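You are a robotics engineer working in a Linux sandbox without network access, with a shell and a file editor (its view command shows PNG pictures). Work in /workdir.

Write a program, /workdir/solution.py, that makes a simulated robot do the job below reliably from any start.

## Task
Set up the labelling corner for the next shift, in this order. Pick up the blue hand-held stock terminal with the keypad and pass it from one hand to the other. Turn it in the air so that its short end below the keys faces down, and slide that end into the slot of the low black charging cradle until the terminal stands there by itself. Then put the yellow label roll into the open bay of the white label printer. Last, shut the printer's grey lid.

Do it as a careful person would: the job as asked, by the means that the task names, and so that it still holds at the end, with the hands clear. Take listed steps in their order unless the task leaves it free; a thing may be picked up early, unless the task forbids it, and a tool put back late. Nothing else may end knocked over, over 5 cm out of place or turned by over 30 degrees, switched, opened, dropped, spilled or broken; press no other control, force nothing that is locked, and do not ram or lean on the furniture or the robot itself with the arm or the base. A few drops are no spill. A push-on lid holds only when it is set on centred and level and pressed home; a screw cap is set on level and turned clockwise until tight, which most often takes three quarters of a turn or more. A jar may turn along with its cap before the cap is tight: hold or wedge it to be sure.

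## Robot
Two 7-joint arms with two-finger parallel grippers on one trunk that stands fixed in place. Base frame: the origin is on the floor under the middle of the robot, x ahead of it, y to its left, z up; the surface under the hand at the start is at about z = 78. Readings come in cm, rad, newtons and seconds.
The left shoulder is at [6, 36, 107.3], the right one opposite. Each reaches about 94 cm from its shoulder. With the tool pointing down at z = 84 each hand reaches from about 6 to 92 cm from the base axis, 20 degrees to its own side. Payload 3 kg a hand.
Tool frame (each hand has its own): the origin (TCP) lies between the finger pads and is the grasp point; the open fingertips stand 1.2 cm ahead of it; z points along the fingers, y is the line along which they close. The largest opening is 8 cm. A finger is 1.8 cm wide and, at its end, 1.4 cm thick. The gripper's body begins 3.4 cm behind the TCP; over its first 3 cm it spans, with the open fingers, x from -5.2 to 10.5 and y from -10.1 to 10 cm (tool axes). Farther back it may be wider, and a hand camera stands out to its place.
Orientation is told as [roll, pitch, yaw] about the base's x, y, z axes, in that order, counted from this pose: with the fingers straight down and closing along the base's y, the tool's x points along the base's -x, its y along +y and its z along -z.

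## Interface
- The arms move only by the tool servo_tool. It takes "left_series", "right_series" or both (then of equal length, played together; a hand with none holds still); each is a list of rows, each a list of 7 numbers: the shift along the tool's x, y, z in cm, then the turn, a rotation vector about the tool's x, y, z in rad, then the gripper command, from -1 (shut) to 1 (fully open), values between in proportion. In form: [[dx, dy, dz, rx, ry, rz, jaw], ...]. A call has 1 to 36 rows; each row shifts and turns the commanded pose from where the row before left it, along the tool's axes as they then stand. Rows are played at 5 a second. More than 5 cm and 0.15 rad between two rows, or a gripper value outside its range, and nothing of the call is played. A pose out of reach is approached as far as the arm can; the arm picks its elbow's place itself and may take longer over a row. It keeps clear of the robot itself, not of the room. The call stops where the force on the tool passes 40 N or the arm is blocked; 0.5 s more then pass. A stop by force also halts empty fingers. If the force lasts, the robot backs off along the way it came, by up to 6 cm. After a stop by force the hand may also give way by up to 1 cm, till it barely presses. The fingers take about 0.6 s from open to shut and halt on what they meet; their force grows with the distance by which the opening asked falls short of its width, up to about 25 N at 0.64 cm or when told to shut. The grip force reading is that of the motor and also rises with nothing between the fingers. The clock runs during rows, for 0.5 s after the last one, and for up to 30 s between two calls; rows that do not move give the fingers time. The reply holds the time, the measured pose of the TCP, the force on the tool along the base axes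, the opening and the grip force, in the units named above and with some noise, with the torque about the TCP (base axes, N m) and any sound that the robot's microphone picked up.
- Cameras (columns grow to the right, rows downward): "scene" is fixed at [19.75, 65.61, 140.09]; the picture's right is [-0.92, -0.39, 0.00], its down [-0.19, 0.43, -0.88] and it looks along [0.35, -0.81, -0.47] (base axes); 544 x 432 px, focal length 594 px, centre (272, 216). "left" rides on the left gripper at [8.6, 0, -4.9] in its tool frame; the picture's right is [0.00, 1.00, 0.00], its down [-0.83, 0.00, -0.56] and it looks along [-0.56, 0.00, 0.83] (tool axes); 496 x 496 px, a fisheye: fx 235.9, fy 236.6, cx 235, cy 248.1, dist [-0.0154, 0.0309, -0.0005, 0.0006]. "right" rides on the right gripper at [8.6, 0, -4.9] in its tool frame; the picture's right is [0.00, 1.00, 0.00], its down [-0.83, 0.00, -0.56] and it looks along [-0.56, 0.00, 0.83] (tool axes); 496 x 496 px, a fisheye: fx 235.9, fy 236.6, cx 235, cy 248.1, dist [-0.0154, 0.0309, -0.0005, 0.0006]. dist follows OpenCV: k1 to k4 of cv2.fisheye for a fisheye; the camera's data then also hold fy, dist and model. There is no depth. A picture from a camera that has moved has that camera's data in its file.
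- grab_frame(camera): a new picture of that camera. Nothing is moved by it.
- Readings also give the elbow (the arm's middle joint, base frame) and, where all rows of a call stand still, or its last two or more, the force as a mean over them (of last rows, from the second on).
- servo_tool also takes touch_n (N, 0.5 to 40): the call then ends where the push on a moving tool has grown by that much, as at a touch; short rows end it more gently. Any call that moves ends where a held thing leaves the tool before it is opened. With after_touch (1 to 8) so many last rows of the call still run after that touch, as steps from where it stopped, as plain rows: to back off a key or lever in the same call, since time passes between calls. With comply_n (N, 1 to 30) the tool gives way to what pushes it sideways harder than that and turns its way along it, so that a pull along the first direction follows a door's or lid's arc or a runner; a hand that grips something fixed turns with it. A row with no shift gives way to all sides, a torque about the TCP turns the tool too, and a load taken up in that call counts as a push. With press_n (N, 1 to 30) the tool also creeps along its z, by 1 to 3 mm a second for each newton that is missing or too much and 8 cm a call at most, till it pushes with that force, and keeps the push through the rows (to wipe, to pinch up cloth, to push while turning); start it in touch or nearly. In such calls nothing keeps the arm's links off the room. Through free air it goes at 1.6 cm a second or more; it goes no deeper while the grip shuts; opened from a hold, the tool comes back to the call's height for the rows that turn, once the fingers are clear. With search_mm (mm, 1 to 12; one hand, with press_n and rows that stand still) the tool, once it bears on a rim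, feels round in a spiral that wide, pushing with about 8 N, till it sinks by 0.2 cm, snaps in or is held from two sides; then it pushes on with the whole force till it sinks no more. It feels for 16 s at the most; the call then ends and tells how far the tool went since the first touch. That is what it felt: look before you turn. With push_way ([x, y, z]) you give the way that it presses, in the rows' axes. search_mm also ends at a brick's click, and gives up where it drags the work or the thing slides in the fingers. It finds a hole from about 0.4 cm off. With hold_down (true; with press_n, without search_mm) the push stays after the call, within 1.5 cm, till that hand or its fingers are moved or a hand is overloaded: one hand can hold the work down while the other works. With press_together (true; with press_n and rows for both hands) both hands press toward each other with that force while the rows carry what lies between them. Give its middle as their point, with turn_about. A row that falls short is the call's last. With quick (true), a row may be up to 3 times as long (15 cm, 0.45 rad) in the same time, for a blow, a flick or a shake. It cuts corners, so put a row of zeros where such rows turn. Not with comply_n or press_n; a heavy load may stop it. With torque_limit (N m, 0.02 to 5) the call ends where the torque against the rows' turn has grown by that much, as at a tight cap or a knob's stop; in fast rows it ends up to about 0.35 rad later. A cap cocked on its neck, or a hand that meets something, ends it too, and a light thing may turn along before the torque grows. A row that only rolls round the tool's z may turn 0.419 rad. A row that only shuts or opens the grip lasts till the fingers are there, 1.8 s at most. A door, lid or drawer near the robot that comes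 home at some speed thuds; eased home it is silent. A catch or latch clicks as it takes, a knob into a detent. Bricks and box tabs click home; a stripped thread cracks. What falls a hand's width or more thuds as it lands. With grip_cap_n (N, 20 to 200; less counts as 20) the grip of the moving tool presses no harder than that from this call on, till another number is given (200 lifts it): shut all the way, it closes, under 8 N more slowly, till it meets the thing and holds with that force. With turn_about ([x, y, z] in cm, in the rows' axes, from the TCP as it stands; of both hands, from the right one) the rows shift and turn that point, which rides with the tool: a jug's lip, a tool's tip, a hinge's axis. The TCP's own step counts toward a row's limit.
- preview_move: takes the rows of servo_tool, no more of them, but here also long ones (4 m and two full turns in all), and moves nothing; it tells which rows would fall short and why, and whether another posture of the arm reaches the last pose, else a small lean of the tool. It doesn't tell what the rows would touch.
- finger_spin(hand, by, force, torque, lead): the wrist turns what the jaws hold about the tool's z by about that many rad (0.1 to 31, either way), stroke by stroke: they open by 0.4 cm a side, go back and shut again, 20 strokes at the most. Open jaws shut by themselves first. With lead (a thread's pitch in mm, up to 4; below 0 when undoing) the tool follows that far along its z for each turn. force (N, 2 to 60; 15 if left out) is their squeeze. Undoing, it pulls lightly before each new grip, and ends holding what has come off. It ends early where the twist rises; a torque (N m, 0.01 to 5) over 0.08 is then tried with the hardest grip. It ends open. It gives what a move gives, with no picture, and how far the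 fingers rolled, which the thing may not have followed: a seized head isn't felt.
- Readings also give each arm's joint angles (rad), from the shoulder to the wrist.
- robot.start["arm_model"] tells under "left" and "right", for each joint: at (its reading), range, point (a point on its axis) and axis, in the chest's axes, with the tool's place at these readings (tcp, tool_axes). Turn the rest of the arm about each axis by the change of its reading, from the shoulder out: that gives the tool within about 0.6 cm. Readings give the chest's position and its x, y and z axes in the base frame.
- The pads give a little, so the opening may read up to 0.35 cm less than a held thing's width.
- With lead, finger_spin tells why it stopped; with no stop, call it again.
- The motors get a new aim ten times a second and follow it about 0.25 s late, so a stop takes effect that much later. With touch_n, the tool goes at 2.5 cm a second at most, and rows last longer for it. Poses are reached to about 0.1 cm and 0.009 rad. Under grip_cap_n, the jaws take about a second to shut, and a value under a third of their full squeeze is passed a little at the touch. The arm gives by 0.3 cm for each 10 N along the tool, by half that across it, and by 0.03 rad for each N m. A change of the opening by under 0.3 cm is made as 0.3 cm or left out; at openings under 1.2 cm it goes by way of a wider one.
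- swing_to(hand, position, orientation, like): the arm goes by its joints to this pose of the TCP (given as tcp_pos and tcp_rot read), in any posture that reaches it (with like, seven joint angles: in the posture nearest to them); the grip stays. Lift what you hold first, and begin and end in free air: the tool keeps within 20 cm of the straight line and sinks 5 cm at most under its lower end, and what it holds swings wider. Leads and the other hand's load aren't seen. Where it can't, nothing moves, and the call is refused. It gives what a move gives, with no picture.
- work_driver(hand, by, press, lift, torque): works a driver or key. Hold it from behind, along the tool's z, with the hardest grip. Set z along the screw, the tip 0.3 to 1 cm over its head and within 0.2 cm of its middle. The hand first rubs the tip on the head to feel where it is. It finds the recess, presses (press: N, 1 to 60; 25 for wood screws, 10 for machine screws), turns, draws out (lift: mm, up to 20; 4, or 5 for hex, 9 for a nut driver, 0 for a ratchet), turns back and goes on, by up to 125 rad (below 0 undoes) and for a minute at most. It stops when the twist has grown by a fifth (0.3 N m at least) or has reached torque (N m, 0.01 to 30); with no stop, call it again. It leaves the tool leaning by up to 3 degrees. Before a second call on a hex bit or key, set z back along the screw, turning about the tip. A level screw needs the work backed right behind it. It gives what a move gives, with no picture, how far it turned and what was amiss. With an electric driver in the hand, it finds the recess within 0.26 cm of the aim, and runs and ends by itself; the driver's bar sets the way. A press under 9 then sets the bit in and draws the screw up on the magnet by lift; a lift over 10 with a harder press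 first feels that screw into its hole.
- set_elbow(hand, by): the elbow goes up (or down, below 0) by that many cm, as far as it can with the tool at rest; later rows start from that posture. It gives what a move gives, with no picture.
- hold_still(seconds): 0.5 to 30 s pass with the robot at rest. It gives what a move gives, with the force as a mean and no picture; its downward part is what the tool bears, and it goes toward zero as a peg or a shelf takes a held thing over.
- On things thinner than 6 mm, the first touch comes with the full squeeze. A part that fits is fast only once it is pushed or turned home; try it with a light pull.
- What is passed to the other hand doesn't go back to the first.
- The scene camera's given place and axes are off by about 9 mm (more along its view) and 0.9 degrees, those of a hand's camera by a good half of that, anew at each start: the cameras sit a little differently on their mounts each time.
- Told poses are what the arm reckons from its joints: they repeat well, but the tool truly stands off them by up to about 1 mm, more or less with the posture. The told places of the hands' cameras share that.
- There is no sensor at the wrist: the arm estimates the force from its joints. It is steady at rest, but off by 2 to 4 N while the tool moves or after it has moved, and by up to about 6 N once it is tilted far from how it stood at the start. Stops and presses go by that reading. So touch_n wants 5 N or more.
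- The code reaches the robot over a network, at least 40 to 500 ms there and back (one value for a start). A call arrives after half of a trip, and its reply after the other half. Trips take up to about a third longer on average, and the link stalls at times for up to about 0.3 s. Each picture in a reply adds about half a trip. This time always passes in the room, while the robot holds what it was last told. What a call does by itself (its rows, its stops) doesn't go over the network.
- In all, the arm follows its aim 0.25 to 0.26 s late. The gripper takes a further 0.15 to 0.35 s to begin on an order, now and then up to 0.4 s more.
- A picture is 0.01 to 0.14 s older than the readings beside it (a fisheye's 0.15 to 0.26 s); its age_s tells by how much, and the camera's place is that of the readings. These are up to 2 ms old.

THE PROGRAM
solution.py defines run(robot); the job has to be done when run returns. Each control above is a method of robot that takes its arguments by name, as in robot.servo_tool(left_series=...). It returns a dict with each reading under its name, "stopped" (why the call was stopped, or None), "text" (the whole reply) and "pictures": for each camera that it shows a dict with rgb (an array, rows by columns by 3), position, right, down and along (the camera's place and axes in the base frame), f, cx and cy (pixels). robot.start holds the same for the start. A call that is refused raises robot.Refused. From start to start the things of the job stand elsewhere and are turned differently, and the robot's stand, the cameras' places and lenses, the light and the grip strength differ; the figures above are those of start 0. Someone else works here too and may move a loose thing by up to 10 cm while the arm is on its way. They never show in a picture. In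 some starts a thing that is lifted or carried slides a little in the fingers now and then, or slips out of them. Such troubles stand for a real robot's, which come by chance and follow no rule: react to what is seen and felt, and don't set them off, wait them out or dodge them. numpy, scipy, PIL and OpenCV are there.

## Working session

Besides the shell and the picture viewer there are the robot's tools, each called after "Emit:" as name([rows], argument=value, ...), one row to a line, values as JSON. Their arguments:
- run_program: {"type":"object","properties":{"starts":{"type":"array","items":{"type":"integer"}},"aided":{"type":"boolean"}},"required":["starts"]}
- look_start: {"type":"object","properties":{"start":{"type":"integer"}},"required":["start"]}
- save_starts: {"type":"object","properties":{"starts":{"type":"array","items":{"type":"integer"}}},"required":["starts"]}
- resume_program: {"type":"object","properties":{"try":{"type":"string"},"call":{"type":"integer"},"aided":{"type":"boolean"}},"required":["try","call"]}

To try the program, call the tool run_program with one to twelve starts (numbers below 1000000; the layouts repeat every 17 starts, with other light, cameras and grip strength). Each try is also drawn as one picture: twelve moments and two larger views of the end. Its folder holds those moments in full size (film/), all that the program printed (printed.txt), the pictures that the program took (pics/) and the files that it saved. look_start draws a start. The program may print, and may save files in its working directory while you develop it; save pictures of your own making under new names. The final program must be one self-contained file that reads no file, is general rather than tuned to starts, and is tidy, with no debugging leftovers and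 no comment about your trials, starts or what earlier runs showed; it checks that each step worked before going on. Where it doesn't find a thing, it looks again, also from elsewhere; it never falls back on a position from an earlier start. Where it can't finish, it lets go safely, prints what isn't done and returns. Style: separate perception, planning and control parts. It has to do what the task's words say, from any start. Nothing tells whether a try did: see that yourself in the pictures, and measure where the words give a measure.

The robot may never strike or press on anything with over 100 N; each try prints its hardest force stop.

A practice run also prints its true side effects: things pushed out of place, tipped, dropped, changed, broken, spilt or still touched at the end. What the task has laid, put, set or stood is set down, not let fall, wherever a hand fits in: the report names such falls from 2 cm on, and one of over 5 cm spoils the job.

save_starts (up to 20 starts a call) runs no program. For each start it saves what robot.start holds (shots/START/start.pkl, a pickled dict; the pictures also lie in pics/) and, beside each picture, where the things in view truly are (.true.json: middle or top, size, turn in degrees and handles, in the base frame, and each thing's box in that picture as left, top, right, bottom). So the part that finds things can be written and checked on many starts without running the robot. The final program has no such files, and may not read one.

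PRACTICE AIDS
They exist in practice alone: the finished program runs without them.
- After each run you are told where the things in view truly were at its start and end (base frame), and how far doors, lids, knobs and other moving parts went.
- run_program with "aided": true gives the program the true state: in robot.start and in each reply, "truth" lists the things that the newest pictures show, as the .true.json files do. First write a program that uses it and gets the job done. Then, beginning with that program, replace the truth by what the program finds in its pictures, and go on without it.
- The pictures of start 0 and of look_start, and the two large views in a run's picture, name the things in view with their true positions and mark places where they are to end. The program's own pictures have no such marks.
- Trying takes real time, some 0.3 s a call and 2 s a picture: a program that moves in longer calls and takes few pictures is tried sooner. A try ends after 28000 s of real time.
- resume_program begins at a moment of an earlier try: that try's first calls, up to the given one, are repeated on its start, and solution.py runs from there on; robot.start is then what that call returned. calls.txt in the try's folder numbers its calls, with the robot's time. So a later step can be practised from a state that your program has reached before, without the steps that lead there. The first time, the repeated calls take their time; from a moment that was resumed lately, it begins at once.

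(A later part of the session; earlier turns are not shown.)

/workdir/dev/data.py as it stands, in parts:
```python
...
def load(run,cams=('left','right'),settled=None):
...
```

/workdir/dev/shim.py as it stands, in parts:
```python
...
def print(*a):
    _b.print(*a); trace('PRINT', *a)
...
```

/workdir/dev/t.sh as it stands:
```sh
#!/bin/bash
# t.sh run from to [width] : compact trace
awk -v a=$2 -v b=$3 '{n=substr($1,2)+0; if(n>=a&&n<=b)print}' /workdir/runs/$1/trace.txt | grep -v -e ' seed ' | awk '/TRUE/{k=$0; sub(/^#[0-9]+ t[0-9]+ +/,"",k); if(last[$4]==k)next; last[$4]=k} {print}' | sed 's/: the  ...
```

```bash
cd /workdir; dev/t.sh 011_start7 52 400 200 | grep -v 'label roll'
```

```text
#52 t88 TRUE stock terminal [34.0, -0.4, 88.7] -180.00 116
#52 t88 play left 2 <33.93 8.42 92.95|64.9 0.2 179.9> err [-0.04 0.08 0.02] w 5.40 F [-3.9 -2.4 1.5] 
#53 t89 TRUE stock terminal [33.9, -0.4, 88.7] -180.00 116
#54 t89 in hand terminal 1 0.91 [-0. 0. -0. 0. 0. 0.]
#55 t92 TRUE stock terminal [34.0, -0.4, 88.7] -180.00 115
#55 t92 play left 7 <33.92 4.25 91.01|64.8 0.2 179.9> {'touch_n': 8.0} err [ 0.03 0.02 -0.06] w 5.40 F [-2.7 -1.4 3. ] 
#56 t94 TRUE stock terminal [34.0, -0.4, 88.7] -180.00 116
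#56 t94 play left 4 <33.95 4.27 90.95|64.8 0.2 -179.9> err [ 0. 0.02 -0.02] w 2.40 F [-2.8 -1.9 2.7] click
#57 t96 TRUE stock terminal [33.9, -0.4, 88.6] 180.00 116
#57 t96 play right 4 <33.92 -1.47 88.82|-0.2 -25.3 90.0> err [ 0.1 0.02 -0.04] w 7.99 F [ 1.5 -1.7 0.4] 
#58 t98 play right 4 <33.98 -4.86 96.01|-0.4 -25.3 90.3> err [-0.09 -0.01 -0.02] w 7.99 F [ 0.7 -2. -1.1] 
#59 t101 play right 10 <42.00 -28.00 112.00|0.0 0.0 20.0> err [ 0.13 -0.07 -0.04] w 7.99 F [ 0. -0.9 -1. ] 
#60 t101 preview left <79.75 14.97 92.67|0.0 0 -89.3> ok
#61 t107 TRUE stock terminal [65.2, 15.9, 79.8] -128.00 93
#61 t107 play left 25 <57.75 14.71 95.16|0.0 0 -89.3> err [-0.06 -0.07 0.11] w 0.00 F [-1.1 0.5 0.5] stopped in row 25 (left hand): the held thing left the tool; the commanded thud
#61 t107 PRINT Setback: the terminal slipped out of the left hand; trying again.
#62 t108 TRUE stock terminal [65.3, 16.2, 79.4] -123.00 90
#62 t108 play left 2 <57.69 14.66 99.27|0.0 -0.3 -89.7> err [-0.02 -0.02 0.01] w 0.00 F [ 0.3 0.7 -1.1] 
#63 t110 play left 2 <57.67 14.64 103.00|0.0 -0.3 -89.7> err [ 0.02 0.01 -0.01] w 0.00 F [-0.6 -0.2 -1.2] 
#64 t112 play left 10 <44.00 36.00 112.00|0.0 0.0 -20.0> err [-0.03 0.01 0.04] w 0.00 F [ 1.5 0.5 -0.7] 
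#65 t115 play left 9 <63.75 14.78 105.96|0 -17.0 0.7> err [-0.04 -0.15 0.06] w 0.00 F [-0.2 0.3 1.3] 
#67 t116 docked? 0.16 [0.08 0.39 0.24 0.01 0.04 0. ]
#67 t116 docked? 0.14 [ 0.18 0.75 0.07 0. -0. -0.01]
#67 t116 follow cradle 1 0.89 <79.77 14.97 77.97|0 0 0.2>
#68 t118 play left 5 <52.00 24.00 108.00|0.0 -8.0 -15.0> err [-0.02 0.05 -0.05] w 0.00 F [ 0.1 -0.3 0. ] 
#70 t120 docked? 0.14 [-0.02 0.27 -0.02 -0. 0. -0. ]
#70 t120 docked? 0.10 [ 0. -0.19 0.08 0. 0. 0. ]
#70 t120 follow cradle 1 0.77 <79.67 15.01 77.97|0 0 -0.4>
#71 t122 play left 4 <52.03 24.04 107.96|0.2 -8.1 -15.1> err [0. 0. 0.] w 7.99 F [-0.4 -0.6 -0.2] 
#72 t124 play left 5 <55.69 10.64 103.00|0 6.0 10.0> err [-0.07 -0.07 -0.05] w 7.99 F [-1.1 0.1 -0.9] 
#75 t127 play left 3 <59.69 18.64 103.00|0 6.0 -10.0> err [-0.01 0.03 0.06] w 7.99 F [-0.8 0.3 -0.2] 
#78 t132 play left 5 <74.36 10.76 100.00|0 10.0 0> err [-0.06 -0.06 -0.01] w 7.99 F [-0.4 1.6 -1.2] 
#80 t134 brass -0.05
#81 t137 play left 11 <56.38 27.10 100.00|0.0 10.0 0.0> err [-0.04 -0.04 0.09] w 7.99 F [ 1.7 1.2 -0.3] 
#83 t138 brass -0.02
#84 t138 preview left <69.16 13.63 80.20|0 10.0 -33.6> ok
#85 t138 preview left <80.67 15.00 92.12|180.0 80.0 -0.4> left hand would fall short: row 4, 5, 6, 7 (row 4: joint 7 at its end (1 is at the shoulder); short by 3.4 cm and 0.803 rad; no clear posture 
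#86 t138 preview left <78.67 15.02 92.12|-180.0 80.0 179.6> left hand would fall short: row 2, 3, 5 (row 2: joint 2, 5 at its end (1 is at the shoulder); short by 0.5 cm and 0.07 rad; another posture 
#87 t138 preview left <69.16 13.63 79.70|0 10.0 -33.6> ok
#88 t138 preview left <80.17 15.01 92.12|180.0 80.0 -0.4> left hand would fall short: row 4, 5, 6, 7 (row 4: joint 7 at its end (1 is at the shoulder); short by 3.3 cm and 0.768 rad; no clear posture 
#89 t138 preview left <79.17 15.01 92.12|-180.0 80.0 179.6> left hand would fall short: row 2, 3, 5 (row 2: joint 2, 5 at its end (1 is at the shoulder); short by 0.5 cm and 0.07 rad; another posture 
#90 t138 preview left <69.16 13.63 79.90|0 10.0 -33.6> ok
#91 t138 preview left <80.37 15.00 92.12|180.0 80.0 -0.4> left hand would fall short: row 4, 5, 6, 7 (row 4: joint 7 at its end (1 is at the shoulder); short by 3.4 cm and 0.785 rad; no clear posture 
#92 t138 preview left <78.97 15.01 92.12|-180.0 80.0 179.6> left hand would fall short: row 2, 3, 5 (row 2: joint 2, 5 at its end (1 is at the shoulder); short by 0.5 cm and 0.07 rad; another posture 
#93 t138 preview left <69.91 13.13 79.70|0 20.0 -33.6> ok
#94 t138 preview left <79.17 15.01 93.02|0 -70.0 -0.4> ok
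#95 t145 play left 12 <69.91 13.13 89.70|0 20.0 -33.6> err [-0.03 -0.04 -0.09] w 7.99 F [-0.6 0.5 -2.6] 
#97 t147 follow terminal 1 0.98 <65.33 16.21 79.21|0.0 0 146.6>
#98 t148 play left 2 <69.92 13.18 83.21|0 20.0 -33.4> err [-0.02 0.06 1.01] w 7.99 F [ 0.1 0.6 -0.9] stopped in row 2 (left hand): the force on the tool passed its limit at 40 
#98 t148 PRINT Setback: the left hand didn't get where it should; trying again.
#99 t150 play left 2 <71.07 12.50 87.97|-0.4 20.2 -33.7> err [ 0.01 -0.02 -0. ] w 7.99 F [ 1.1 0.7 -1.3] 
#100 t152 play left 5 <71.08 12.48 103.00|-0.2 20.3 -33.6> err [-0.04 0.03 0.07] w 7.99 F [ 1.3 0.9 -1.7] 
#101 t155 play left 11 <44.00 36.00 112.00|0.0 0.0 -20.0> err [ 0.07 0.01 -0.11] w 7.99 F [ 0.5 1. -0.6] 
#102 t157 play left 9 <63.67 15.13 105.96|0 -17.0 -0.4> err [-0.11 -0.04 0.05] w 7.99 F [-0.2 1.5 0.6] 
#104 t159 docked? 0.12 [-0.06 -0.09 0.1 -0.01 0.01 -0.01]
#104 t159 docked? 0.16 [ 0.35 0.77 0.19 -0. -0.01 -0. ]
#104 t159 follow cradle 1 0.92 <79.72 15.01 77.97|0 0 -0.1>
#105 t161 play left 5 <52.00 24.00 108.00|0.0 -8.0 -15.0> err [-0.02 -0.01 -0.03] w 7.99 F [ 0.5 0.7 -1.4] 
#107 t162 docked? 0.16 [ 0.25 -0.44 0.18 -0.01 -0. 0.01]
#107 t162 docked? 0.22 [ 0.06 -0.07 -0.02 -0. 0.01 0.01]
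#107 t162 follow cradle 1 0.77 <79.65 15.03 77.97|0 0 -0.3>
#108 t165 play left 6 <56.35 27.10 100.00|0.0 10.0 0.0> err [ 0.04 -0.02 0.01] w 7.99 F [-1.1 0.2 -0.2] 
#110 t166 brass -0.04
#111 t169 play left 11 <74.39 10.83 100.00|0.0 10.0 0.0> err [-0.01 0.07 -0.03] w 7.99 F [-0.2 -0.2 0.5] 
#113 t171 brass -0.04
#114 t171 preview left <61.49 18.75 80.21|0.0 10.0 146.6> ok
#115 t171 preview left <80.64 15.03 92.12|180.0 80.0 -0.4> left hand would fall short: row 2, 3, 4, 5, 6, 7 (row 2: the arm is stretched; short by 2.8 cm and 0.541 rad; no clear posture reaches the la
#116 t171 preview left <78.64 15.04 92.12|-180.0 80.0 179.7> left hand would fall short: row 2, 3, 5 (row 2: joint 2, 5 at its end (1 is at the shoulder); short by 0.6 cm and 0.052 rad; another postur
#117 t171 preview left <61.49 18.75 79.91|0.0 10.0 146.6> ok
#118 t171 preview left <80.34 15.03 92.12|180.0 80.0 -0.4> left hand would fall short: row 2, 3, 4, 5, 6, 7 (row 2: the arm is stretched; short by 2.7 cm and 0.524 rad; no clear posture reaches the la
#119 t171 preview left <78.94 15.04 92.12|-180.0 80.0 179.7> left hand would fall short: row 2, 3, 5 (row 2: joint 2, 5 at its end (1 is at the shoulder); short by 0.6 cm and 0.052 rad; another postur
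#120 t171 preview left <61.49 18.75 79.71|0.0 10.0 146.6> ok
#121 t171 preview left <80.14 15.03 92.12|180.0 80.0 -0.4> left hand would fall short: row 2, 3, 4, 5, 6, 7 (row 2: the arm is stretched; short by 2.8 cm and 0.524 rad; no clear posture reaches the la
#122 t171 preview left <79.14 15.04 92.12|-180.0 80.0 179.7> left hand would fall short: row 2, 3, 5 (row 2: joint 2, 5 at its end (1 is at the shoulder); short by 0.6 cm and 0.052 rad; another postur
#123 t171 preview left <60.74 19.24 80.21|0.0 10.0 146.6> ok
#124 t171 preview left <80.64 15.03 93.02|180.0 80.0 -0.4> left hand would fall short: row 2, 3, 4, 5, 6, 7 (row 2: the arm is stretched; short by 2.7 cm and 0.541 rad; no clear posture reaches the la
#125 t171 preview left <78.64 15.04 93.02|-180.0 80.0 179.7> left hand would fall short: row 2, 3, 5 (row 2: joint 2, 5 at its end (1 is at the shoulder); short by 0.5 cm and 0.052 rad; another postur
#126 t171 preview left <61.49 18.75 80.21|0.0 20.0 146.6> ok
#127 t171 preview left <80.64 15.03 92.12|0.0 -70.0 179.7> left hand would fall short: row 2, 3, 4, 5, 6, 7 (row 2: the arm is stretched; short by 1.9 cm and 0.384 rad; no clear posture reaches the la
#128 t171 preview left <78.64 15.04 92.12|0 -70.0 -0.3> ok
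#129 t183 play left 34 <61.49 18.75 90.21|0.0 20.0 146.6> err [-0.06 -0.04 0.03] w 7.99 F [-0.6 0.1 2.9] 
#131 t185 follow terminal 1 0.98 <65.36 16.11 79.22|0 0.0 -33.6>
#132 t186 play left 2 <61.53 18.66 83.72|0.0 20.0 146.4> err [ 0. -0.01 -0.03] w 7.99 F [-1.5 -0.5 1.5] 
#134 t188 follow terminal 1 0.86 <65.41 16.05 79.24|0 0.0 -33.5>
#135 t189 play left 1 <61.58 18.59 83.44|0.0 20.0 146.5> err [0. 0.05 0.12] w 7.99 F [-0.7 -0.5 2.2] 
#136 t191 play left 5 <61.58 18.59 80.24|0.0 20.0 146.5> {'touch_n': 8.0} err [-0.02 -0.07 -0.03] w 7.99 F [0. 0.6 2.7] 
#137 t193 TRUE stock terminal [65.3, 16.1, 79.3] -123.00 90
#137 t193 play left 4 <61.56 18.52 80.21|-0.2 19.7 146.0> err [-0.01 0.01 0.01] w 7.01 F [0. 0.8 2.8] 
#139 t194 in hand terminal 1 1.00 [ 0.13 0. -0.31 0. -0.01 0. ]
#140 t196 TRUE stock terminal [65.3, 16.2, 85.2] -123.00 90
#140 t196 play left 3 <61.55 18.53 86.22|-0.2 19.7 146.1> err [ 0.01 0.06 -0.09] w 7.01 F [-0.3 0.3 -1.6] 
#141 t196 TRUE stock terminal [65.3, 16.2, 85.3] -123.00 90
#141 t196 preview left <80.39 15.03 91.97|0.0 -70.7 179.7> left hand would fall short: row 3, 4, 5 (row 3: the arm is stretched; short by 17.7 cm and 0.0 rad; no clear posture reaches the last pose fr
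#142 t196 preview left <78.89 15.04 91.97|0 -70.8 -0.3> ok
#143 t205 TRUE stock terminal [57.8, 15.0, 100.7] 94.00 5
#143 t205 play left 36 <57.06 15.29 105.13|-10.8 -69.1 13.7> err [-0.16 0.05 0.01] w 7.01 F [-0.3 0.4 0. ] 
#144 t207 TRUE stock terminal [57.8, 15.0, 90.0] 89.00 1
#144 t207 play left 6 <56.89 15.17 94.47|0 -70.8 -0.3> err [-0.03 -0.1 0. ] w 7.01 F [-1.8 1.1 1.7] 
#145 t208 TRUE stock terminal [57.8, 15.0, 90.0] 90.00 1
#146 t208 in hand terminal 1 0.95 [ 0.09 0. 0.02 0. -0.01 0. ]
#147 t211 TRUE stock terminal [75.7, 15.0, 94.0] 90.00 2
#147 t211 play left 9 <74.84 15.06 98.38|0 -71.3 -0.3> err [-0.06 0.08 0.09] w 7.01 F [-2.5 0.6 1.3] 
#149 t212 in hand terminal 1 0.95 [-0.04 0. -0.02 0. 0.01 0. ]
#150 t215 TRUE stock terminal [79.0, 15.0, 92.3] 89.00 0
#150 t215 play left 6 <78.08 15.04 96.82|0 -71.0 -0.3> err [ 0.02 -0.1 -0.02] w 7.01 F [-2.3 1.6 -0.3] 
#151 t216 TRUE stock terminal [79.0, 15.0, 92.3] 89.00 1
#152 t216 in hand terminal 1 0.95 [-0.09 0. -0.03 0. 0. 0. ]
#153 t220 TRUE stock terminal [79.9, 15.1, 87.6] 90.00 0
#153 t220 play left 13 <78.92 15.04 91.21|0 -70.9 -0.3> {'touch_n': 8.0} err [0.1 0.06 0.9 ] w 6.98 F [-2.2 0.9 2.4] stopped in row 13 (left hand)
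#154 t221 TRUE stock terminal [79.8, 15.1, 87.6] 90.00 0
#155 t221 in hand terminal 1 0.95 [ 0.33 0. 0.03 0. -0.04 0. ]
#156 t224 TRUE stock terminal [79.9, 15.1, 87.6] 90.00 0
#156 t224 play left 4 <78.94 15.10 92.09|0.0 -71.1 -0.1> err [0. 0. 0.] w 7.99 F [-1.7 1.1 2.9] 
#157 t226 play left 8 <73.26 15.11 94.03|0.0 -71.1 -0.1> err [-0.05 0.04 -0.03] w 7.99 F [-0.3 0.3 2.1] 
#158 t227 play left 2 <73.21 15.15 98.00|0.0 -71.1 -0.1> err [ 0.01 -0.08 0.03] w 7.99 F [-2.1 1.3 1.4] 
#159 t230 play left 10 <63.64 15.13 105.96|0 -17.0 -0.3> err [ 4.02 -0.03 -1.54] w 7.99 F [-0.7 0.2 2.4] 
#159 t230 PRINT Setback: the left hand fell short of where it should go; trying again.
#160 t231 play left 10 <44.00 36.00 112.00|0.0 0 -20.0> err [ 22.72 -20.12 -7.24] w 7.99 F [0.5 1.7 3.1] 
#161 t232 play left 3 <63.64 15.13 105.96|0 -17.0 -0.3> err [ 3.11 0.75 -1.2 ] w 7.99 F [0.4 1.3 2.6] 
#161 t232 PRINT Setback: the left hand fell short of where it should go; trying again.
#162 t233 play left 9 <44.00 36.00 112.00|0.0 0.0 -20.0> err [ 22.52 -19.82 -7.12] w 7.99 F [1.4 1.1 2. ] 
#163 t234 play left 3 <63.64 15.13 105.96|0 -17.0 -0.3> err [ 2.88 0.97 -1.09] w 7.99 F [1.3 1. 2. ] 
#163 t234 PRINT Setback: the left hand fell short of where it should go; trying again.
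#164 t235 play left 9 <44.00 36.00 112.00|0.0 0.0 -20.0> err [ 22.28 -19.68 -7.13] w 7.99 F [1.4 0.4 2.3] 
#165 t236 play left 3 <63.64 15.13 105.96|0 -17.0 -0.3> err [ 2.65 1.19 -1.1 ] w 7.99 F [1.5 0.3 2.3] 
#165 t236 PRINT Setback: the left hand fell short of where it should go; trying again.
#166 t237 play left 9 <44.00 36.00 112.00|0.0 0.0 -20.0> err [ 22.04 -19.56 -7.14] w 7.99 F [1.3 0.9 1.3] 
#166 t237 PRINT Stopped because the left hand fell short of where it should go. Not done: docking the terminal, loading the roll, shutting the lid.
#167 t238 play left 9 <44.00 36.00 112.00|0 0.0 -20.0> err [ 21.81 -19.31 -7.08] w 7.99 F [0. 0.8 1.4] 
#168 t239 play left 9 <44.00 36.00 112.00|0.0 0.0 -20.0> err [ 21.63 -19.1 -7.08] w 7.99 F [-0.3 0.5 2.8] 
```

```bash
cd /workdir; python - <<'E'
import pickle,glob
for run in sorted(glob.glob('runs/011*')):
    log=[l for l in pickle.load(open(run+'/calls.pkl','rb')) if not isinstance(l[2],str)]
    for i,(n,kw,r) in enumerate(log):
        s=r.get('stopped')
        if s and ('as much as was asked; the' not in s): print(run[9:],i,n,[k for k in kw],s[:150], r.get('heard'))
E
```

```text
start10 90 servo_tool ['right_series'] stopped in row 1 (right hand): the force on the tool passed its limit at 40 N (the readings are from after the stop); the commanded pose is now the me None
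start12 39 servo_tool ['right_series'] stopped in row 16 (right hand): the held thing left the tool; the commanded pose is now the measured one None
start12 159 servo_tool ['right_series', 'press_n'] stopped in row 4 (right hand): the force on the tool passed its limit at 40 N (the readings are from after the stop); the commanded pose is now the me click
start13 62 servo_tool ['left_series'] stopped in row 25 (left hand): the held thing left the tool; the commanded pose is now the measured one thud, thud
start13 165 servo_tool ['right_series', 'press_n'] stopped in row 5 (right hand): the force on the tool passed its limit at 40 N (the readings are from after the stop); the commanded pose is now the me click
start14 55 servo_tool ['left_series'] stopped in row 10 (left hand): the held thing left the tool; the commanded pose is now the measured one None
start14 144 servo_tool ['right_series'] stopped in row 3 (right hand): the force on the tool passed its limit at 40 N (the readings are from after the stop); the commanded pose is now the me None
start16 59 servo_tool ['left_series'] stopped in row 5 (left hand): the held thing left the tool; the commanded pose is now the measured one None
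start7 61 servo_tool ['left_series'] stopped in row 25 (left hand): the held thing left the tool; the commanded pose is now the measured one thud
start7 98 servo_tool ['left_series'] stopped in row 2 (left hand): the force on the tool passed its limit at 40 N (the readings are from after the stop); the commanded pose is now the mea None
start9 115 servo_tool ['right_series', 'touch_n'] stopped in row 13 (right hand): the force on the tool passed its limit at 40 N (the readings are from after the stop); the commanded pose is now the m click
```

```bash
cd /workdir; dev/t.sh 011_start7 23 52 260 | grep -v 'label roll'; grep -h click runs/011*/trace.txt | cut -c1-140
```

```text
#23 t32 TRUE stock terminal [49.8, 3.0, 79.2] -90.00 90
#23 t32 calibrated (printer 0.97 <74.69 -1.01 77.93|0.0 0 -0.2>) (terminal 0.99 <49.61 3.02 79.20|0.0 0.0 180.0>)
#23 t32 clutter [..]
#24 t45 play right 6 <37.36 3.03 100.00|0 10.0 0> err [-0. -0.08 -0.14] w 7.99 F [ 0.1 -1. 0. ] 
#26 t46 brass -0.03
#27 t49 play right 10 <70.98 -0.22 100.00|0.0 10.0 0.0> err [-0.06 0.05 -0.04] w 7.99 F [-0.9 -1.3 0.2] 
#29 t51 brass 0.03
#30 t51 preview right <50.81 3.02 79.70|0.0 0.0 180.0> ok
#31 t57 play right 26 <50.81 3.02 89.70|0.0 0.0 180.0> err [ 0.03 0.09 -0.02] w 7.99 F [-0.4 -0.8 0.4] 
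#33 t59 follow terminal 1 1.00 <49.55 2.92 79.19|0 0 0>
#34 t60 play right 2 <50.75 2.92 83.19|0.0 0.0 180.0> err [ 0.02 -0.02 0.01] w 7.99 F [-0.2 -0.8 -0.2] 
#36 t62 follow terminal 1 0.96 <49.43 2.90 79.20|0 0 0>
#37 t63 play right 1 <50.63 2.90 82.90|0.0 0.0 180.0> err [-0.02 0.02 -0.08] w 7.99 F [ 0.4 -0.8 -0.8] 
#38 t65 play right 4 <50.63 2.90 79.70|0.0 0.0 180.0> {'touch_n': 8.0} err [-0.01 0.06 0.01] w 7.99 F [ 0.4 -1. 1. ] 
#39 t67 TRUE stock terminal [49.8, 2.9, 79.2] -90.00 90
#39 t67 play right 4 <50.62 2.96 79.71|0.1 0.0 180.0> err [ 0.06 -0.05 0.03] w 7.01 F [ 0.5 -0.1 0.7] 
#41 t68 in hand terminal 1 0.95 [ 0.17 0. -0.02 0. -0.01 0. ]
#42 t70 TRUE stock terminal [49.7, 2.9, 85.2] -90.00 90
#42 t70 play right 3 <50.68 2.91 85.74|-0.5 0.2 179.9> err [-0.01 -0.01 -0.01] w 7.01 F [ 0.4 -1. -2.6] 
#43 t72 TRUE stock terminal [49.8, 2.9, 85.2] -90.00 90
#43 t72 play left 4 <43.88 36.04 111.90|-0.1 -0.2 -19.9> err [ 0.01 -0.08 0.02] w 5.40 F [0.6 0.2 0.8] 
#44 t72 preview right <34.00 -1.44 88.85|0.0 -25.4 90.0> ok
#45 t77 TRUE stock terminal [34.0, -0.4, 88.7] -179.00 116
#45 t77 play right 17 <34.00 -1.44 88.85|0.0 -25.4 90.0> err [-0.03 0. 0.01] w 7.01 F [ 1.9 -1.1 -2.6] 
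#46 t77 preview left <34.00 4.67 91.18|65.0 0.0 180.0> ok
#47 t78 TRUE stock terminal [33.9, -0.4, 88.6] -180.00 116
#48 t78 in hand terminal 1 0.84 [-0.41 0. -0.01 0. 0. 0. ]
#49 t85 TRUE stock terminal [34.0, -0.4, 88.7] -180.00 116
#49 t85 play left 25 <33.92 12.41 94.73|65.0 0.3 179.9> err [ 0.14 -0.08 0.03] w 5.40 F [-3.8 -0.8 4.5] 
#50 t86 TRUE stock terminal [33.9, -0.4, 88.7] -180.00 116
#51 t86 in hand terminal 1 0.91 [ 0. 0. -0.01 0. 0. 0. ]
#52 t88 TRUE stock terminal [34.0, -0.4, 88.7] -180.00 116
#52 t88 play left 2 <33.93 8.42 92.95|64.9 0.2 179.9> err [-0.04 0.08 0.02] w 5.40 F [-3.9 -2.4 1.5] 
#118 t198 play right 14 <64.69 -0.98 88.03|0.0 -0.0 -0.2> {'touch_n': 8.0} err [0.12 0.04 0.97] w 0.00 F [-0.3 -0.2 -1.1] stopped in row 14 
#138 t202 play right 14 <64.67 -0.95 88.01|0.1 -0.1 -0.1> {'touch_n': 8.0} err [0.13 0.02 0.96] w 0.00 F [ 0.4 -0.6  0.9] stopped in row 13 
#159 t233 play right 6 <64.76 -0.98 89.39|0.0 0.2 0.2> {'press_n': 14.0} err [-0.09 -0.01 -0.44] w 0.00 F [-1.1 -2.7  2.4] stopped in row 4 
#57 t89 play left 4 <42.06 4.25 91.04|64.6 -0.5 179.5>  err [-0.01  0.02 -0.01] w 2.42 F [-0.5  0.5 -0.3]  click
#165 t264 play right 6 <69.94 3.97 89.43|-0.1 0.2 -0.3> {'press_n': 14.0} err [-0.07 -0.02 -0.46] w 0.91 F [-1.4  1.1  0.4] stopped in row 5
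#155 t241 play right 14 <64.68 -1.00 88.07|0.0 -0.1 -0.0> {'touch_n': 8.0} err [ 0.06 -0.01  0.91] w 0.00 F [ 0.1  1.2 -0.4] stopped in row 
#60 t102 play left 2 <62.71 14.97 102.97|-0.3 -0.1 -89.9>  err [-0.05 -0.01 -0.03] w 0.00 F [ 1.  -0.8 -0.3]  click, click, click, click, cl
#115 t165 play right 14 <64.67 -0.99 88.06|-0.0 -0.1 -0.2> {'touch_n': 8.0} err [0.1  0.05 0.91] w 0.00 F [ 0.  -0.3  0.6] stopped in row 13
#115 t167 play right 14 <64.71 -0.95 88.05|0.0 -0.0 -0.1> {'touch_n': 8.0} err [ 0.07 -0.14  0.9 ] w 0.00 F [ 0.5 -1.4 -0.5] stopped in row 
#56 t94 play left 4 <33.95 4.27 90.95|64.8 0.2 -179.9>  err [ 0.    0.02 -0.02] w 2.40 F [-2.8 -1.9  2.7]  click
#115 t160 play right 14 <64.75 -1.02 88.08|0.0 -0.1 -0.1> {'touch_n': 8.0} err [0.05 0.07 0.85] w 0.00 F [-0.2 -0.1  1.8] stopped in row 13 
```

View /workdir/runs/011_start7/film.png

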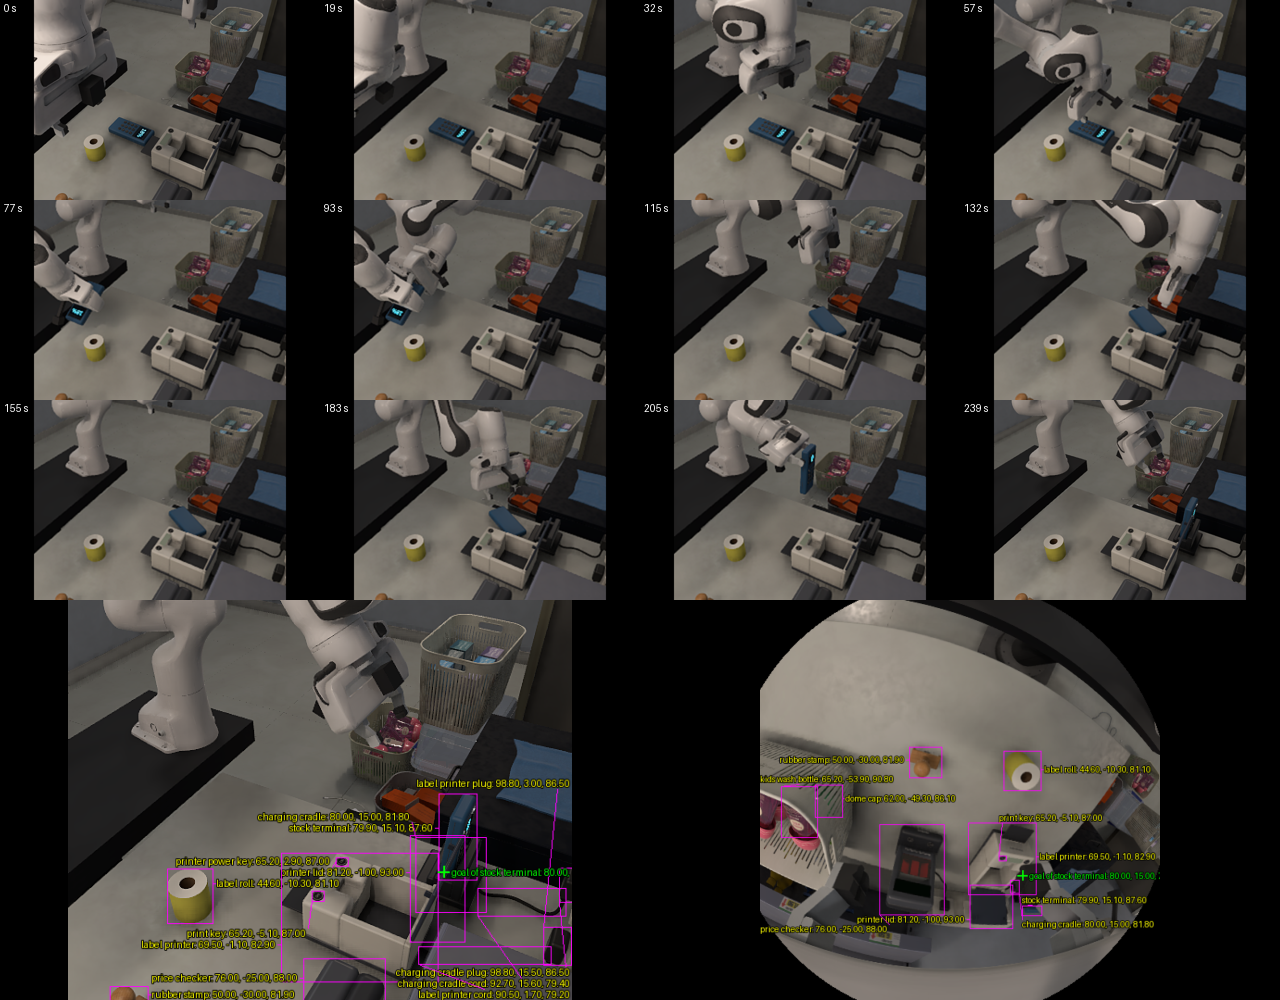

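```bash
cd /workdir; grep -h calibrated runs/011*/trace.txt | cut -c1-260; echo; dev/t.sh 011_start10 82 112 170 | grep -v -e 'stock term' -e preview; echo; dev/t.sh 011_start12 36 75 150 | grep -v -e 'label roll' -e preview
```

```text
#23 t34 calibrated (printer 0.96 <69.77 -1.06 77.96|0.0 -0.0 -0.2>) (cradle 0.80 <75.00 14.92 77.95|-0.0 -0.0 -0.1>) (terminal 0.96 <44.70 3.01 79.23|-0.0 -0.0 -0.1>) (label roll 0.97 <37.01 -33.03 81.11|-0.0 0.0 -0.0>)
#23 t31 calibrated (printer 0.96 <69.76 -1.00 77.95|0.1 -0.1 -0.1>) (cradle 0.79 <74.95 14.97 77.95|-0.0 -0.0 -0.2>) (terminal 0.97 <44.70 3.02 79.17|0.0 -0.0 -0.0>) (label roll 0.96 <38.47 -25.18 81.08|0.0 0.0 0.0>)
#23 t30 calibrated (printer 0.96 <69.75 -1.03 77.92|-0.0 -0.1 -0.1>) (cradle 0.79 <74.90 14.97 77.95|-0.0 -0.0 0.0>) (label roll 0.97 <23.89 -22.03 81.08|-0.0 0.0 -0.0>)
#23 t31 calibrated (printer 0.96 <74.78 3.91 77.96|-0.0 -0.1 -0.2>) (cradle 0.74 <79.91 19.90 77.98|-0.0 -0.0 0.1>) (terminal 0.99 <49.75 8.01 79.22|-0.0 -0.0 -0.2>)
#23 t34 calibrated (printer 0.96 <69.76 -1.07 78.01|0.0 -0.1 -0.2>) (cradle 0.79 <74.99 14.91 77.98|-0.0 -0.0 -0.0>) (terminal 0.97 <44.71 2.97 79.23|-0.0 -0.0 -0.0>) (label roll 0.96 <58.99 -29.06 81.14|-0.0 -0.0 0.0>)
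#23 t36 calibrated (printer 0.96 <69.77 -0.99 77.88|0.0 -0.0 -0.1>) (cradle 0.78 <74.91 15.00 77.94|-0.0 -0.0 -0.1>) (terminal 0.96 <44.69 3.03 79.20|-0.0 0.0 0.0>) (label roll 0.95 <52.88 -23.28 81.09|-0.0 0.0 -0.0>)
#23 t28 calibrated (printer 0.95 <69.75 -1.05 77.99|-0.0 -0.1 -0.1>) (cradle 0.82 <74.95 14.91 77.98|-0.0 -0.0 -0.0>) (terminal 0.97 <44.69 2.96 79.24|-0.0 -0.0 -0.1>) (label roll 0.97 <36.27 -12.14 81.13|0.0 0.0 -0.0>)
#23 t29 calibrated (printer 0.97 <69.76 -1.02 77.98|0.0 -0.0 -0.2>) (cradle 0.76 <74.99 14.96 77.94|-0.0 -0.0 -0.0>) (terminal 0.96 <44.69 3.03 79.28|-0.0 -0.0 -0.1>) (label roll 0.97 <25.33 -5.26 81.13|0.0 0.0 0.0>)
#23 t32 calibrated (printer 0.97 <74.69 -1.01 77.93|0.0 -0.0 -0.2>) (terminal 0.99 <49.61 3.02 79.20|0.0 0.0 180.0>)
#23 t28 calibrated (printer 0.97 <69.82 -1.03 78.03|0.0 -0.1 -0.2>) (cradle 0.78 <75.02 14.95 77.99|-0.0 -0.0 0.0>) (terminal 0.96 <44.76 3.00 79.24|-0.0 -0.0 -0.0>) (label roll 0.95 <46.45 -15.80 81.13|-0.0 0.0 0.0>)

#82 t120 TRUE label roll [38.5, -25.2, 81.1] 170.00 0
#82 t120 play right 10 <38.47 -25.18 93.58|0.0 0.0 -30.0> err [-0.04 0.01 0.04] w 8.00 F [ 0. -0.1 -1. ] 
#84 t121 follow label roll 1 1.00 <38.53 -25.17 81.09|0 0.0 0.0>
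#84 t121 follow printer 1 0.89 <69.97 -0.94 77.95|0.1 -0.1 -0.4>
#85 t122 play right 2 <38.53 -25.17 87.09|0 0 -30.0> err [-0.01 -0.01 0.01] w 8.00 F [-0.1 -0.2 -1.1] 
#87 t123 follow label roll 1 0.93 <38.52 -25.13 81.09|0 0.0 0.0>
#88 t125 play right 1 <38.52 -25.13 86.79|0 0 -30.0> err [-0. 0.04 -0.08] w 8.00 F [-0.1 -0.1 -0.6] 
#89 t127 play right 4 <38.52 -25.13 83.59|0 0 -30.0> {'touch_n': 8.0} err [ 0.04 -0.03 0.05] w 8.00 F [-0.4 0.2 0.6] 
#90 t128 TRUE label roll [38.5, -25.2, 81.1] 169.00 0
#90 t128 play right 4 <38.56 -25.16 83.64|0.0 0.4 -29.9> err [0.01 0.02 0.01] w 6.06 F [ 0.6 0.3 -0.6] stopped in row 1 (right hand): the force on the tool passed its lim
#92 t129 in hand label roll 1 0.98 [-0.02 0.01 -0.05 -0.01 -0.01 -0. ]
#93 t131 TRUE label roll [38.5, -25.1, 81.1] 168.00 0
#93 t131 play right 3 <38.56 -25.15 89.64|-0.2 0.5 -29.8> err [ 0.04 -0.05 0.07] w 0.00 F [ 0. 0.3 -1.4] 
#93 t131 PRINT Setback: the label roll slipped out of the right hand; trying again.
#94 t132 play right 2 <38.62 -25.22 93.71|0.1 0.4 -29.8> err [-0.07 -0.01 -0.03] w 0.00 F [-0.3 0.1 -1.3] 
#95 t133 play right 3 <38.55 -25.23 103.00|0.1 0.5 -29.8> err [0.04 0.11 0.02] w 0.00 F [-0.2 -0.3 -1.7] 
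#96 t135 play right 7 <42.00 -28.00 112.00|0.0 0.0 20.0> err [0.01 0.04 0.01] w 0.00 F [-0.4 -0.6 -2.6] 
#97 t137 play right 4 <42.01 -27.96 112.01|-0.1 0.1 20.0> err [-0.02 0.01 -0.02] w 8.00 F [-0.6 -0.8 -2.1] 
#98 t139 play right 4 <36.60 -29.20 103.00|0.0 6.0 10.0> err [-0.02 -0.02 -0.03] w 8.00 F [-0.4 0.8 -0.7] 
#101 t142 play right 3 <40.60 -21.20 103.00|0 6.0 -10.0> err [0.09 0.01 0.01] w 8.00 F [-1.3 -1.4 -1. ] 
#105 t146 play right 3 <38.49 -25.08 93.60|0.0 0.0 -30.0> err [-0.04 0.02 0.02] w 8.00 F [ 0.9 -0.2 -1. ] 
#107 t147 follow label roll 1 0.98 <38.48 -25.04 81.10|0 0 0.0>
#107 t147 follow printer 1 0.85 <69.83 -1.02 77.94|0.1 -0.1 -0.5>
#108 t148 play right 2 <38.48 -25.04 87.10|0 0 -30.0> err [ 0.02 -0.07 -0.03] w 8.00 F [-0.9 -0.9 -0.4] 
#110 t150 follow label roll 1 0.92 <38.51 -25.05 81.10|0 0 0.0>
#111 t151 play right 1 <38.51 -25.05 86.80|0 0 -30.0> err [-0. -0.03 -0. ] w 8.00 F [ 0.3 -0.1 -0.7] 
#112 t153 play right 4 <38.51 -25.05 83.60|0 0 -30.0> {'touch_n': 8.0} err [0.05 0.03 0.03] w 8.00 F [-0.7 -0.8 0.2] 

#36 t57 TRUE stock terminal [44.8, 3.1, 85.2] -90.00 90
#36 t57 play right 3 <43.56 3.02 85.68|-0.1 0.0 -0.1> err [0.03 0.03 0. ] w 7.00 F [ 0.5 -0.9 -3. ] 
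#37 t59 play left 4 <43.97 36.06 112.00|-0.4 -0.2 -20.0> err [ 0.04 -0.01 -0.01] w 5.40 F [ 0.2 1.1 -0.2] 
#39 t63 TRUE stock terminal [42.6, -0.8, 79.2] -29.00 90
#39 t63 play right 17 <42.00 -5.27 88.94|0.0 -24.9 90.0> err [ 0.15 0.82 -0.25] w 0.00 F [1. 0.4 0.9] stopped in row 16 (right hand): the held thing l
#39 t63 PRINT Setback: the terminal slipped out of the right hand; trying again.
#40 t64 play right 2 <42.02 -6.01 92.37|1.7 -23.0 80.8> err [0.02 0.02 0.02] w 0.00 F [ 1.5 0. -0.8] 
#41 t66 play right 4 <42.04 -5.99 103.00|1.6 -23.0 80.8> err [-0.08 0.06 0.06] w 0.00 F [ 0.6 0.6 -1.2] 
#42 t68 play right 9 <42.00 -28.00 112.00|0.0 0.0 20.0> err [ 0.04 -0.11 -0.04] w 0.00 F [ 0.4 -0.8 0.5] 
#43 t71 play right 4 <42.04 -28.11 111.96|0 -0.1 19.8> err [0. 0.04 0. ] w 8.00 F [ 0.4 -0.8 0.7] 
#44 t73 play right 7 <40.15 -8.45 103.00|0.0 6.0 10.0> err [-0.05 0.02 0.02] w 8.00 F [-0.2 -1.1 -0.1] 
#47 t76 play right 3 <44.15 -0.45 103.00|0 6.0 -10.0> err [0.02 0.07 0. ] w 8.00 F [-0.6 0.1 0.5] 
#51 t82 play right 10 <41.95 -1.83 89.69|0 0.0 60.9> err [-0.04 -0.09 0.05] w 8.00 F [ 0.3 -0.3 0. ] 
#53 t83 follow terminal 1 1.00 <42.54 -0.69 79.18|0 0.0 60.8>
#54 t84 play right 2 <41.96 -1.74 83.18|0 0.0 60.8> err [ 0.08 -0.02 -0. ] w 8.00 F [-0.4 -1.2 0.3] 
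#56 t86 follow terminal 1 0.97 <42.58 -0.70 79.20|0 0.0 60.8>
#57 t87 play right 1 <41.99 -1.75 82.90|0 0.0 60.8> err [ 0.01 -0. 0. ] w 8.00 F [-0.1 -0.6 0.4] 
#58 t89 play right 5 <41.99 -1.75 79.70|0 0.0 60.8> {'touch_n': 8.0} err [ 0.01 -0. -0.1 ] w 8.00 F [ 0.4 -0.3 0.3] 
#59 t91 play right 4 <42.00 -1.75 79.60|-0.2 -0.1 61.1> err [-0.01 -0.01 0.02] w 7.00 F [ 0.9 -1.1 0.4] 
#61 t92 in hand terminal 1 0.78 [-0.04 0. 0.12 0. 0. 0. ]
#62 t94 TRUE stock terminal [42.6, -0.8, 85.2] -29.00 90
#62 t94 play right 3 <41.99 -1.76 85.62|-0.2 -0.2 61.1> err [ 0.01 -0.03 0.03] w 7.00 F [ 1. -0.3 -2.5] 
#64 t96 TRUE stock terminal [42.1, -4.0, 89.0] 0.00 65
#64 t96 play right 7 <42.00 -5.22 88.85|0.0 -25.1 90.0> err [0.06 0.02 0.02] w 7.00 F [ 0.4 0.9 -2.8] 
#67 t97 in hand terminal 1 0.67 [-0. 0. 0. 0. 0. 0.]
#68 t101 TRUE stock terminal [42.0, -4.0, 89.0] 0.00 65
#68 t101 play left 10 <42.11 8.87 94.93|-65.2 -0.2 -0.3> err [ 0.09 -0. 0.01] w 5.40 F [0.6 0.4 0.1] 
#69 t102 TRUE stock terminal [42.1, -4.0, 89.0] 0.00 65
#70 t102 in hand terminal 1 0.74 [ 0. 0. -0. 0. -0. 0.]
#71 t104 TRUE stock terminal [42.0, -4.0, 89.0] 0.00 65
#71 t104 play left 2 <42.01 4.86 93.16|-64.7 0.0 0.2> err [-0.07 0.02 -0.04] w 5.40 F [-0.1 0.7 1.4] 
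#72 t106 TRUE stock terminal [42.1, -4.0, 89.0] 0.00 65
#73 t106 in hand terminal 1 0.71 [-0. 0. -0. 0. 0. 0.]
#74 t109 play left 7 <42.02 0.69 91.18|-64.9 0.0 0.2> {'touch_n': 8.0} err [ 0.06 -0.06 0.07] w 5.40 F [0. 1.6 0.7] 
#75 t111 TRUE stock terminal [42.1, -4.0, 89.0] 0.00 64
#75 t111 play left 4 <42.08 0.63 91.25|-65.1 0 0.2> err [-0.05 0.04 -0.03] w 2.40 F [0.1 1.9 0.8] 
```

```bash
cd /workdir; dev/t.sh 011_start14 53 146 150 | grep -v -e 'TRUE label' -e preview -e 'docked? 0\.[0-3]' | cut -c1-135 | awk '!/TRUE/ || ++n%3==1'
```

```text
#53 t89 TRUE stock terminal [38.0, -3.9, 88.9] 0.00 65
#53 t89 play right 10 <42.00 -28.00 112.00|0.0 0.0 20.0> err [-0.03 -0.01 0.02] w 8.01 F [-1.1 2.9 0.4] 
#55 t92 play left 19 <52.98 14.91 95.17|0.0 0 -90.0> err [-7.52 -7.18 -2.03] w 0.00 F [ 1.4 -0.1 -0.8] stopped in row 10 (left hand): t
#55 t92 PRINT Setback: the terminal slipped out of the left hand; trying again.
#56 t94 play left 2 <46.41 9.85 96.40|-33.0 -14.0 -44.5> err [-0.05 0.02 -0.03] w 0.00 F [ 0.3 -0.3 -0.9] 
#57 t95 play left 2 <46.36 9.87 103.00|-33.1 -14.0 -44.3> err [ 0.06 -0.02 0.06] w 0.00 F [ 1.7 -1.1 -1.2] 
#58 t97 play left 8 <44.00 36.00 112.00|0.0 0.0 -20.0> err [ 0.1 0.05 -0.04] w 0.00 F [ 0.9 0.1 -0.2] 
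#59 t100 play left 8 <58.97 14.91 105.98|0 -17.0 0> err [-0.13 -0.13 -0.04] w 0.00 F [-1.2 1.2 -0.6] 
#61 t101 follow cradle 1 0.94 <74.97 14.97 77.99|0 0 -0.1>
#62 t103 play left 4 <52.00 24.00 108.00|0.0 -8.0 -15.0> err [-0.07 -0.08 0.07] w 0.00 F [ 1.2 0.1 -0.1] 
#64 t105 follow cradle 1 0.86 <74.94 14.83 77.98|0 0 0.1>
#65 t108 play left 4 <51.98 23.93 108.07|0.0 -7.9 -15.1> err [0. 0. 0.01] w 7.98 F [ 1.4 0.3 -0.1] 
#66 t110 play left 7 <43.46 3.73 103.00|0 6.0 10.0> err [ 0. 0.05 -0.03] w 7.98 F [ 0.4 1.2 -1.1] 
#69 t113 play left 3 <47.46 11.73 103.00|0 6.0 -10.0> err [0.1 0.02 0.06] w 7.98 F [-0.1 0.1 0.9] 
#89 t125 play left 6 <47.34 3.03 90.19|0 20.0 31.7> err [-0.04 -0. 0. ] w 7.98 F [ 1. -0.1 -0.5] 
#91 t126 follow terminal 1 1.00 <43.50 0.67 79.19|0 0 31.7>
#92 t128 play left 2 <47.41 3.08 83.69|0 20.0 31.7> err [ 0.02 -0.02 -0.04] w 7.98 F [ 1.4 0.8 -1.2] 
#94 t130 follow terminal 1 1.00 <43.50 0.70 79.20|0 0 31.7>
#95 t131 play left 1 <47.41 3.12 83.40|0 20.0 31.7> err [-0.08 0. -0. ] w 7.98 F [ 2.2 -0.1 -1.3] 
#96 t133 play left 4 <47.41 3.12 80.20|0 20.0 31.7> {'touch_n': 8.0} err [ 0.05 0. -0.02] w 7.98 F [ 3.2 1.5 -0.5] 
#97 t136 play left 4 <47.46 3.12 80.18|0.3 20.3 31.5> err [0.02 0.02 0.01] w 6.99 F [2.6 1.6 1.8] 
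#99 t137 in hand terminal 1 1.00 [-0.1 0. 0.04 0. -0.01 0. ]
#100 t139 TRUE stock terminal [43.4, 0.7, 85.1] -58.00 90
#100 t139 play left 3 <47.48 3.14 86.19|0.3 20.2 31.6> err [-0.06 0.01 -0.05] w 6.99 F [ 1.8 0.6 -3.7] 
#102 t146 play left 17 <52.00 14.78 94.73|0 -69.7 0.1> err [ 0.12 -0.04 0.01] w 6.99 F [ 1.2 -1.9 -2.3] 
#104 t147 in hand terminal 1 0.98 [-0. 0. 0.01 0. -0. 0. ]
#105 t150 TRUE stock terminal [71.0, 14.8, 94.1] -90.00 0
#105 t150 play left 9 <70.02 14.82 98.74|0 -69.6 0.1> err [-0.02 -0.06 0.09] w 6.99 F [ 2. -2.5 -0.8] 
#107 t152 in hand terminal 1 0.96 [ 0.01 0. -0.01 0. 0. 0. ]
#108 t154 play left 6 <73.21 14.83 97.13|0 -69.6 0.1> err [-0.01 0.01 -0.02] w 6.99 F [ 0.6 -0.1 -1.7] 
#110 t156 in hand terminal 1 0.96 [0. 0. 0. 0. 0. 0.]
#111 t160 TRUE stock terminal [74.9, 14.7, 87.6] -90.00 1
#111 t160 play left 13 <74.01 14.83 91.43|0 -69.6 0.1> {'touch_n': 8.0} err [-0.06 -0.07 0.88] w 6.99 F [ 1.6 -1. 1.8] stopped in row 1
#113 t161 in hand terminal 1 0.97 [-0.01 0. 0.02 0. 0. 0. ]
#114 t164 play left 4 <73.95 14.76 92.31|-0.1 -69.1 0.1> err [-0.01 0. 0. ] w 7.98 F [ 1.4 -0.5 1.9] 
#115 t166 play left 8 <68.33 14.76 94.45|-0.1 -69.1 0.1> err [0.04 0.01 0.01] w 7.98 F [ 0.9 -2.4 2.4] 
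#116 t167 play left 2 <68.37 14.77 98.46|-0.2 -69.1 0.1> err [ 0.02 0.08 -0.04] w 7.98 F [1. 0. 0.5] 
#117 t170 play left 8 <58.93 14.80 105.98|0 -17.0 0.1> err [-0.09 -0.15 -0.03] w 7.98 F [ 1.7 0.3 -1.1] 
#119 t171 docked? 1.00 [-0. -0.14 0.2 -0.01 0. 0. ]
#120 t174 play left 8 <44.00 36.00 112.00|0.0 0.0 -20.0> err [-0.04 -0.05 0.01] w 7.98 F [ 0.7 1.8 -0.1] 
#122 t178 play right 8 <58.99 -29.06 93.64|0.0 0.0 15.0> err [-0.01 0.07 -0.01] w 8.01 F [1.2 0.9 1. ] 
#124 t179 follow label roll 1 0.98 <59.00 -28.97 81.14|0 0 0.0>
#124 t179 follow printer 1 0.87 <69.78 -0.76 78.01|0.0 -0.1 0>
#125 t181 play right 2 <59.00 -28.97 87.14|0 0 15.0> err [-0. -0.07 -0.05] w 8.01 F [1.8 0.6 1.3] 
#127 t183 follow label roll 1 0.98 <59.01 -28.98 81.15|0 0 0.0>
#128 t184 play right 1 <59.01 -28.98 86.85|0 0 15.0> err [ 0.01 0.02 -0.01] w 8.01 F [1.5 0.9 2. ] 
#129 t186 play right 4 <59.01 -28.98 83.65|0 0 15.0> {'touch_n': 8.0} err [-0.01 0.02 0. ] w 8.01 F [0.3 1.3 1.3] 
#130 t188 play right 4 <59.00 -28.96 83.65|-0.3 0.1 15.0> err [-0.02 0.01 0.01] w 6.18 F [0.7 1.4 1.4] 
#132 t190 in hand label roll 1 0.98 [ 0. 0. 0.04 0. -0.01 -0. ]
#133 t192 play right 3 <58.98 -28.95 89.66|-0.3 0.1 15.1> err [-0.03 -0.04 0.04] w 6.12 F [-0.5 0.7 0.1] 
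#135 t195 play right 8 <58.95 -28.99 94.37|-0.3 0.1 15.1> err [ 0.06 -0.09 -0.06] w 6.12 F [1.5 0.8 1.3] 
#136 t199 play right 18 <51.26 -1.02 94.37|0.0 -0.1 -0.2> err [0.08 0.1 0.07] w 6.12 F [ 0.9 0.2 -0.5] 
#137 t202 play right 9 <69.26 -1.08 94.39|0.0 -0.1 -0.2> err [-0.07 0.01 -0.01] w 6.12 F [ 0.4 1.8 -1. ] 
#139 t203 in hand label roll 1 0.97 [-0.24 -0.06 0.01 -0. 0.01 0. ]
#139 t203 follow printer 1 0.81 <69.74 -1.00 78.03|0.0 -0.1 0>
#140 t205 play right 1 <69.49 -1.00 94.39|0.0 -0.1 0> err [0.02 0.03 0.03] w 6.12 F [ 0.1 1.5 -1.4] 
#141 t208 play right 9 <69.49 -1.00 87.99|0.0 -0.1 0> {'touch_n': 8.0} err [0.05 0.02 0.07] w 6.12 F [2.5 0.6 0.5] 
#142 t211 play right 14 <69.49 -1.00 84.69|0.0 -0.1 0> {'touch_n': 6.0} err [0.09 0.01 1.26] w 6.12 F [ 1.7 0.6 -0.4] stopped in row 11
#143 t213 play right 2 <69.58 -0.99 86.25|0.3 -0.2 0.0> err [-0.03 0. -0.04] w 6.12 F [ 1.9 0.5 -1.3] 
#144 t214 play right 4 <69.55 -0.99 86.21|0.3 -0.2 0.0> err [ 0.01 -0.02 0.16] w 6.63 F [2.5 0.8 0.6] stopped in row 3 (right hand): th
#145 t217 play right 11 <69.56 -1.01 94.39|0.3 -0.2 0.0> err [-0.01 -0.01 0.1 ] w 6.63 F [1.5 1. 0.5] 
#146 t218 play right 1 <69.72 -1.01 97.03|0.0 -0.1 0> err [-0.07 0.05 -0.09] w 6.63 F [0.6 0. 0.5] 
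```

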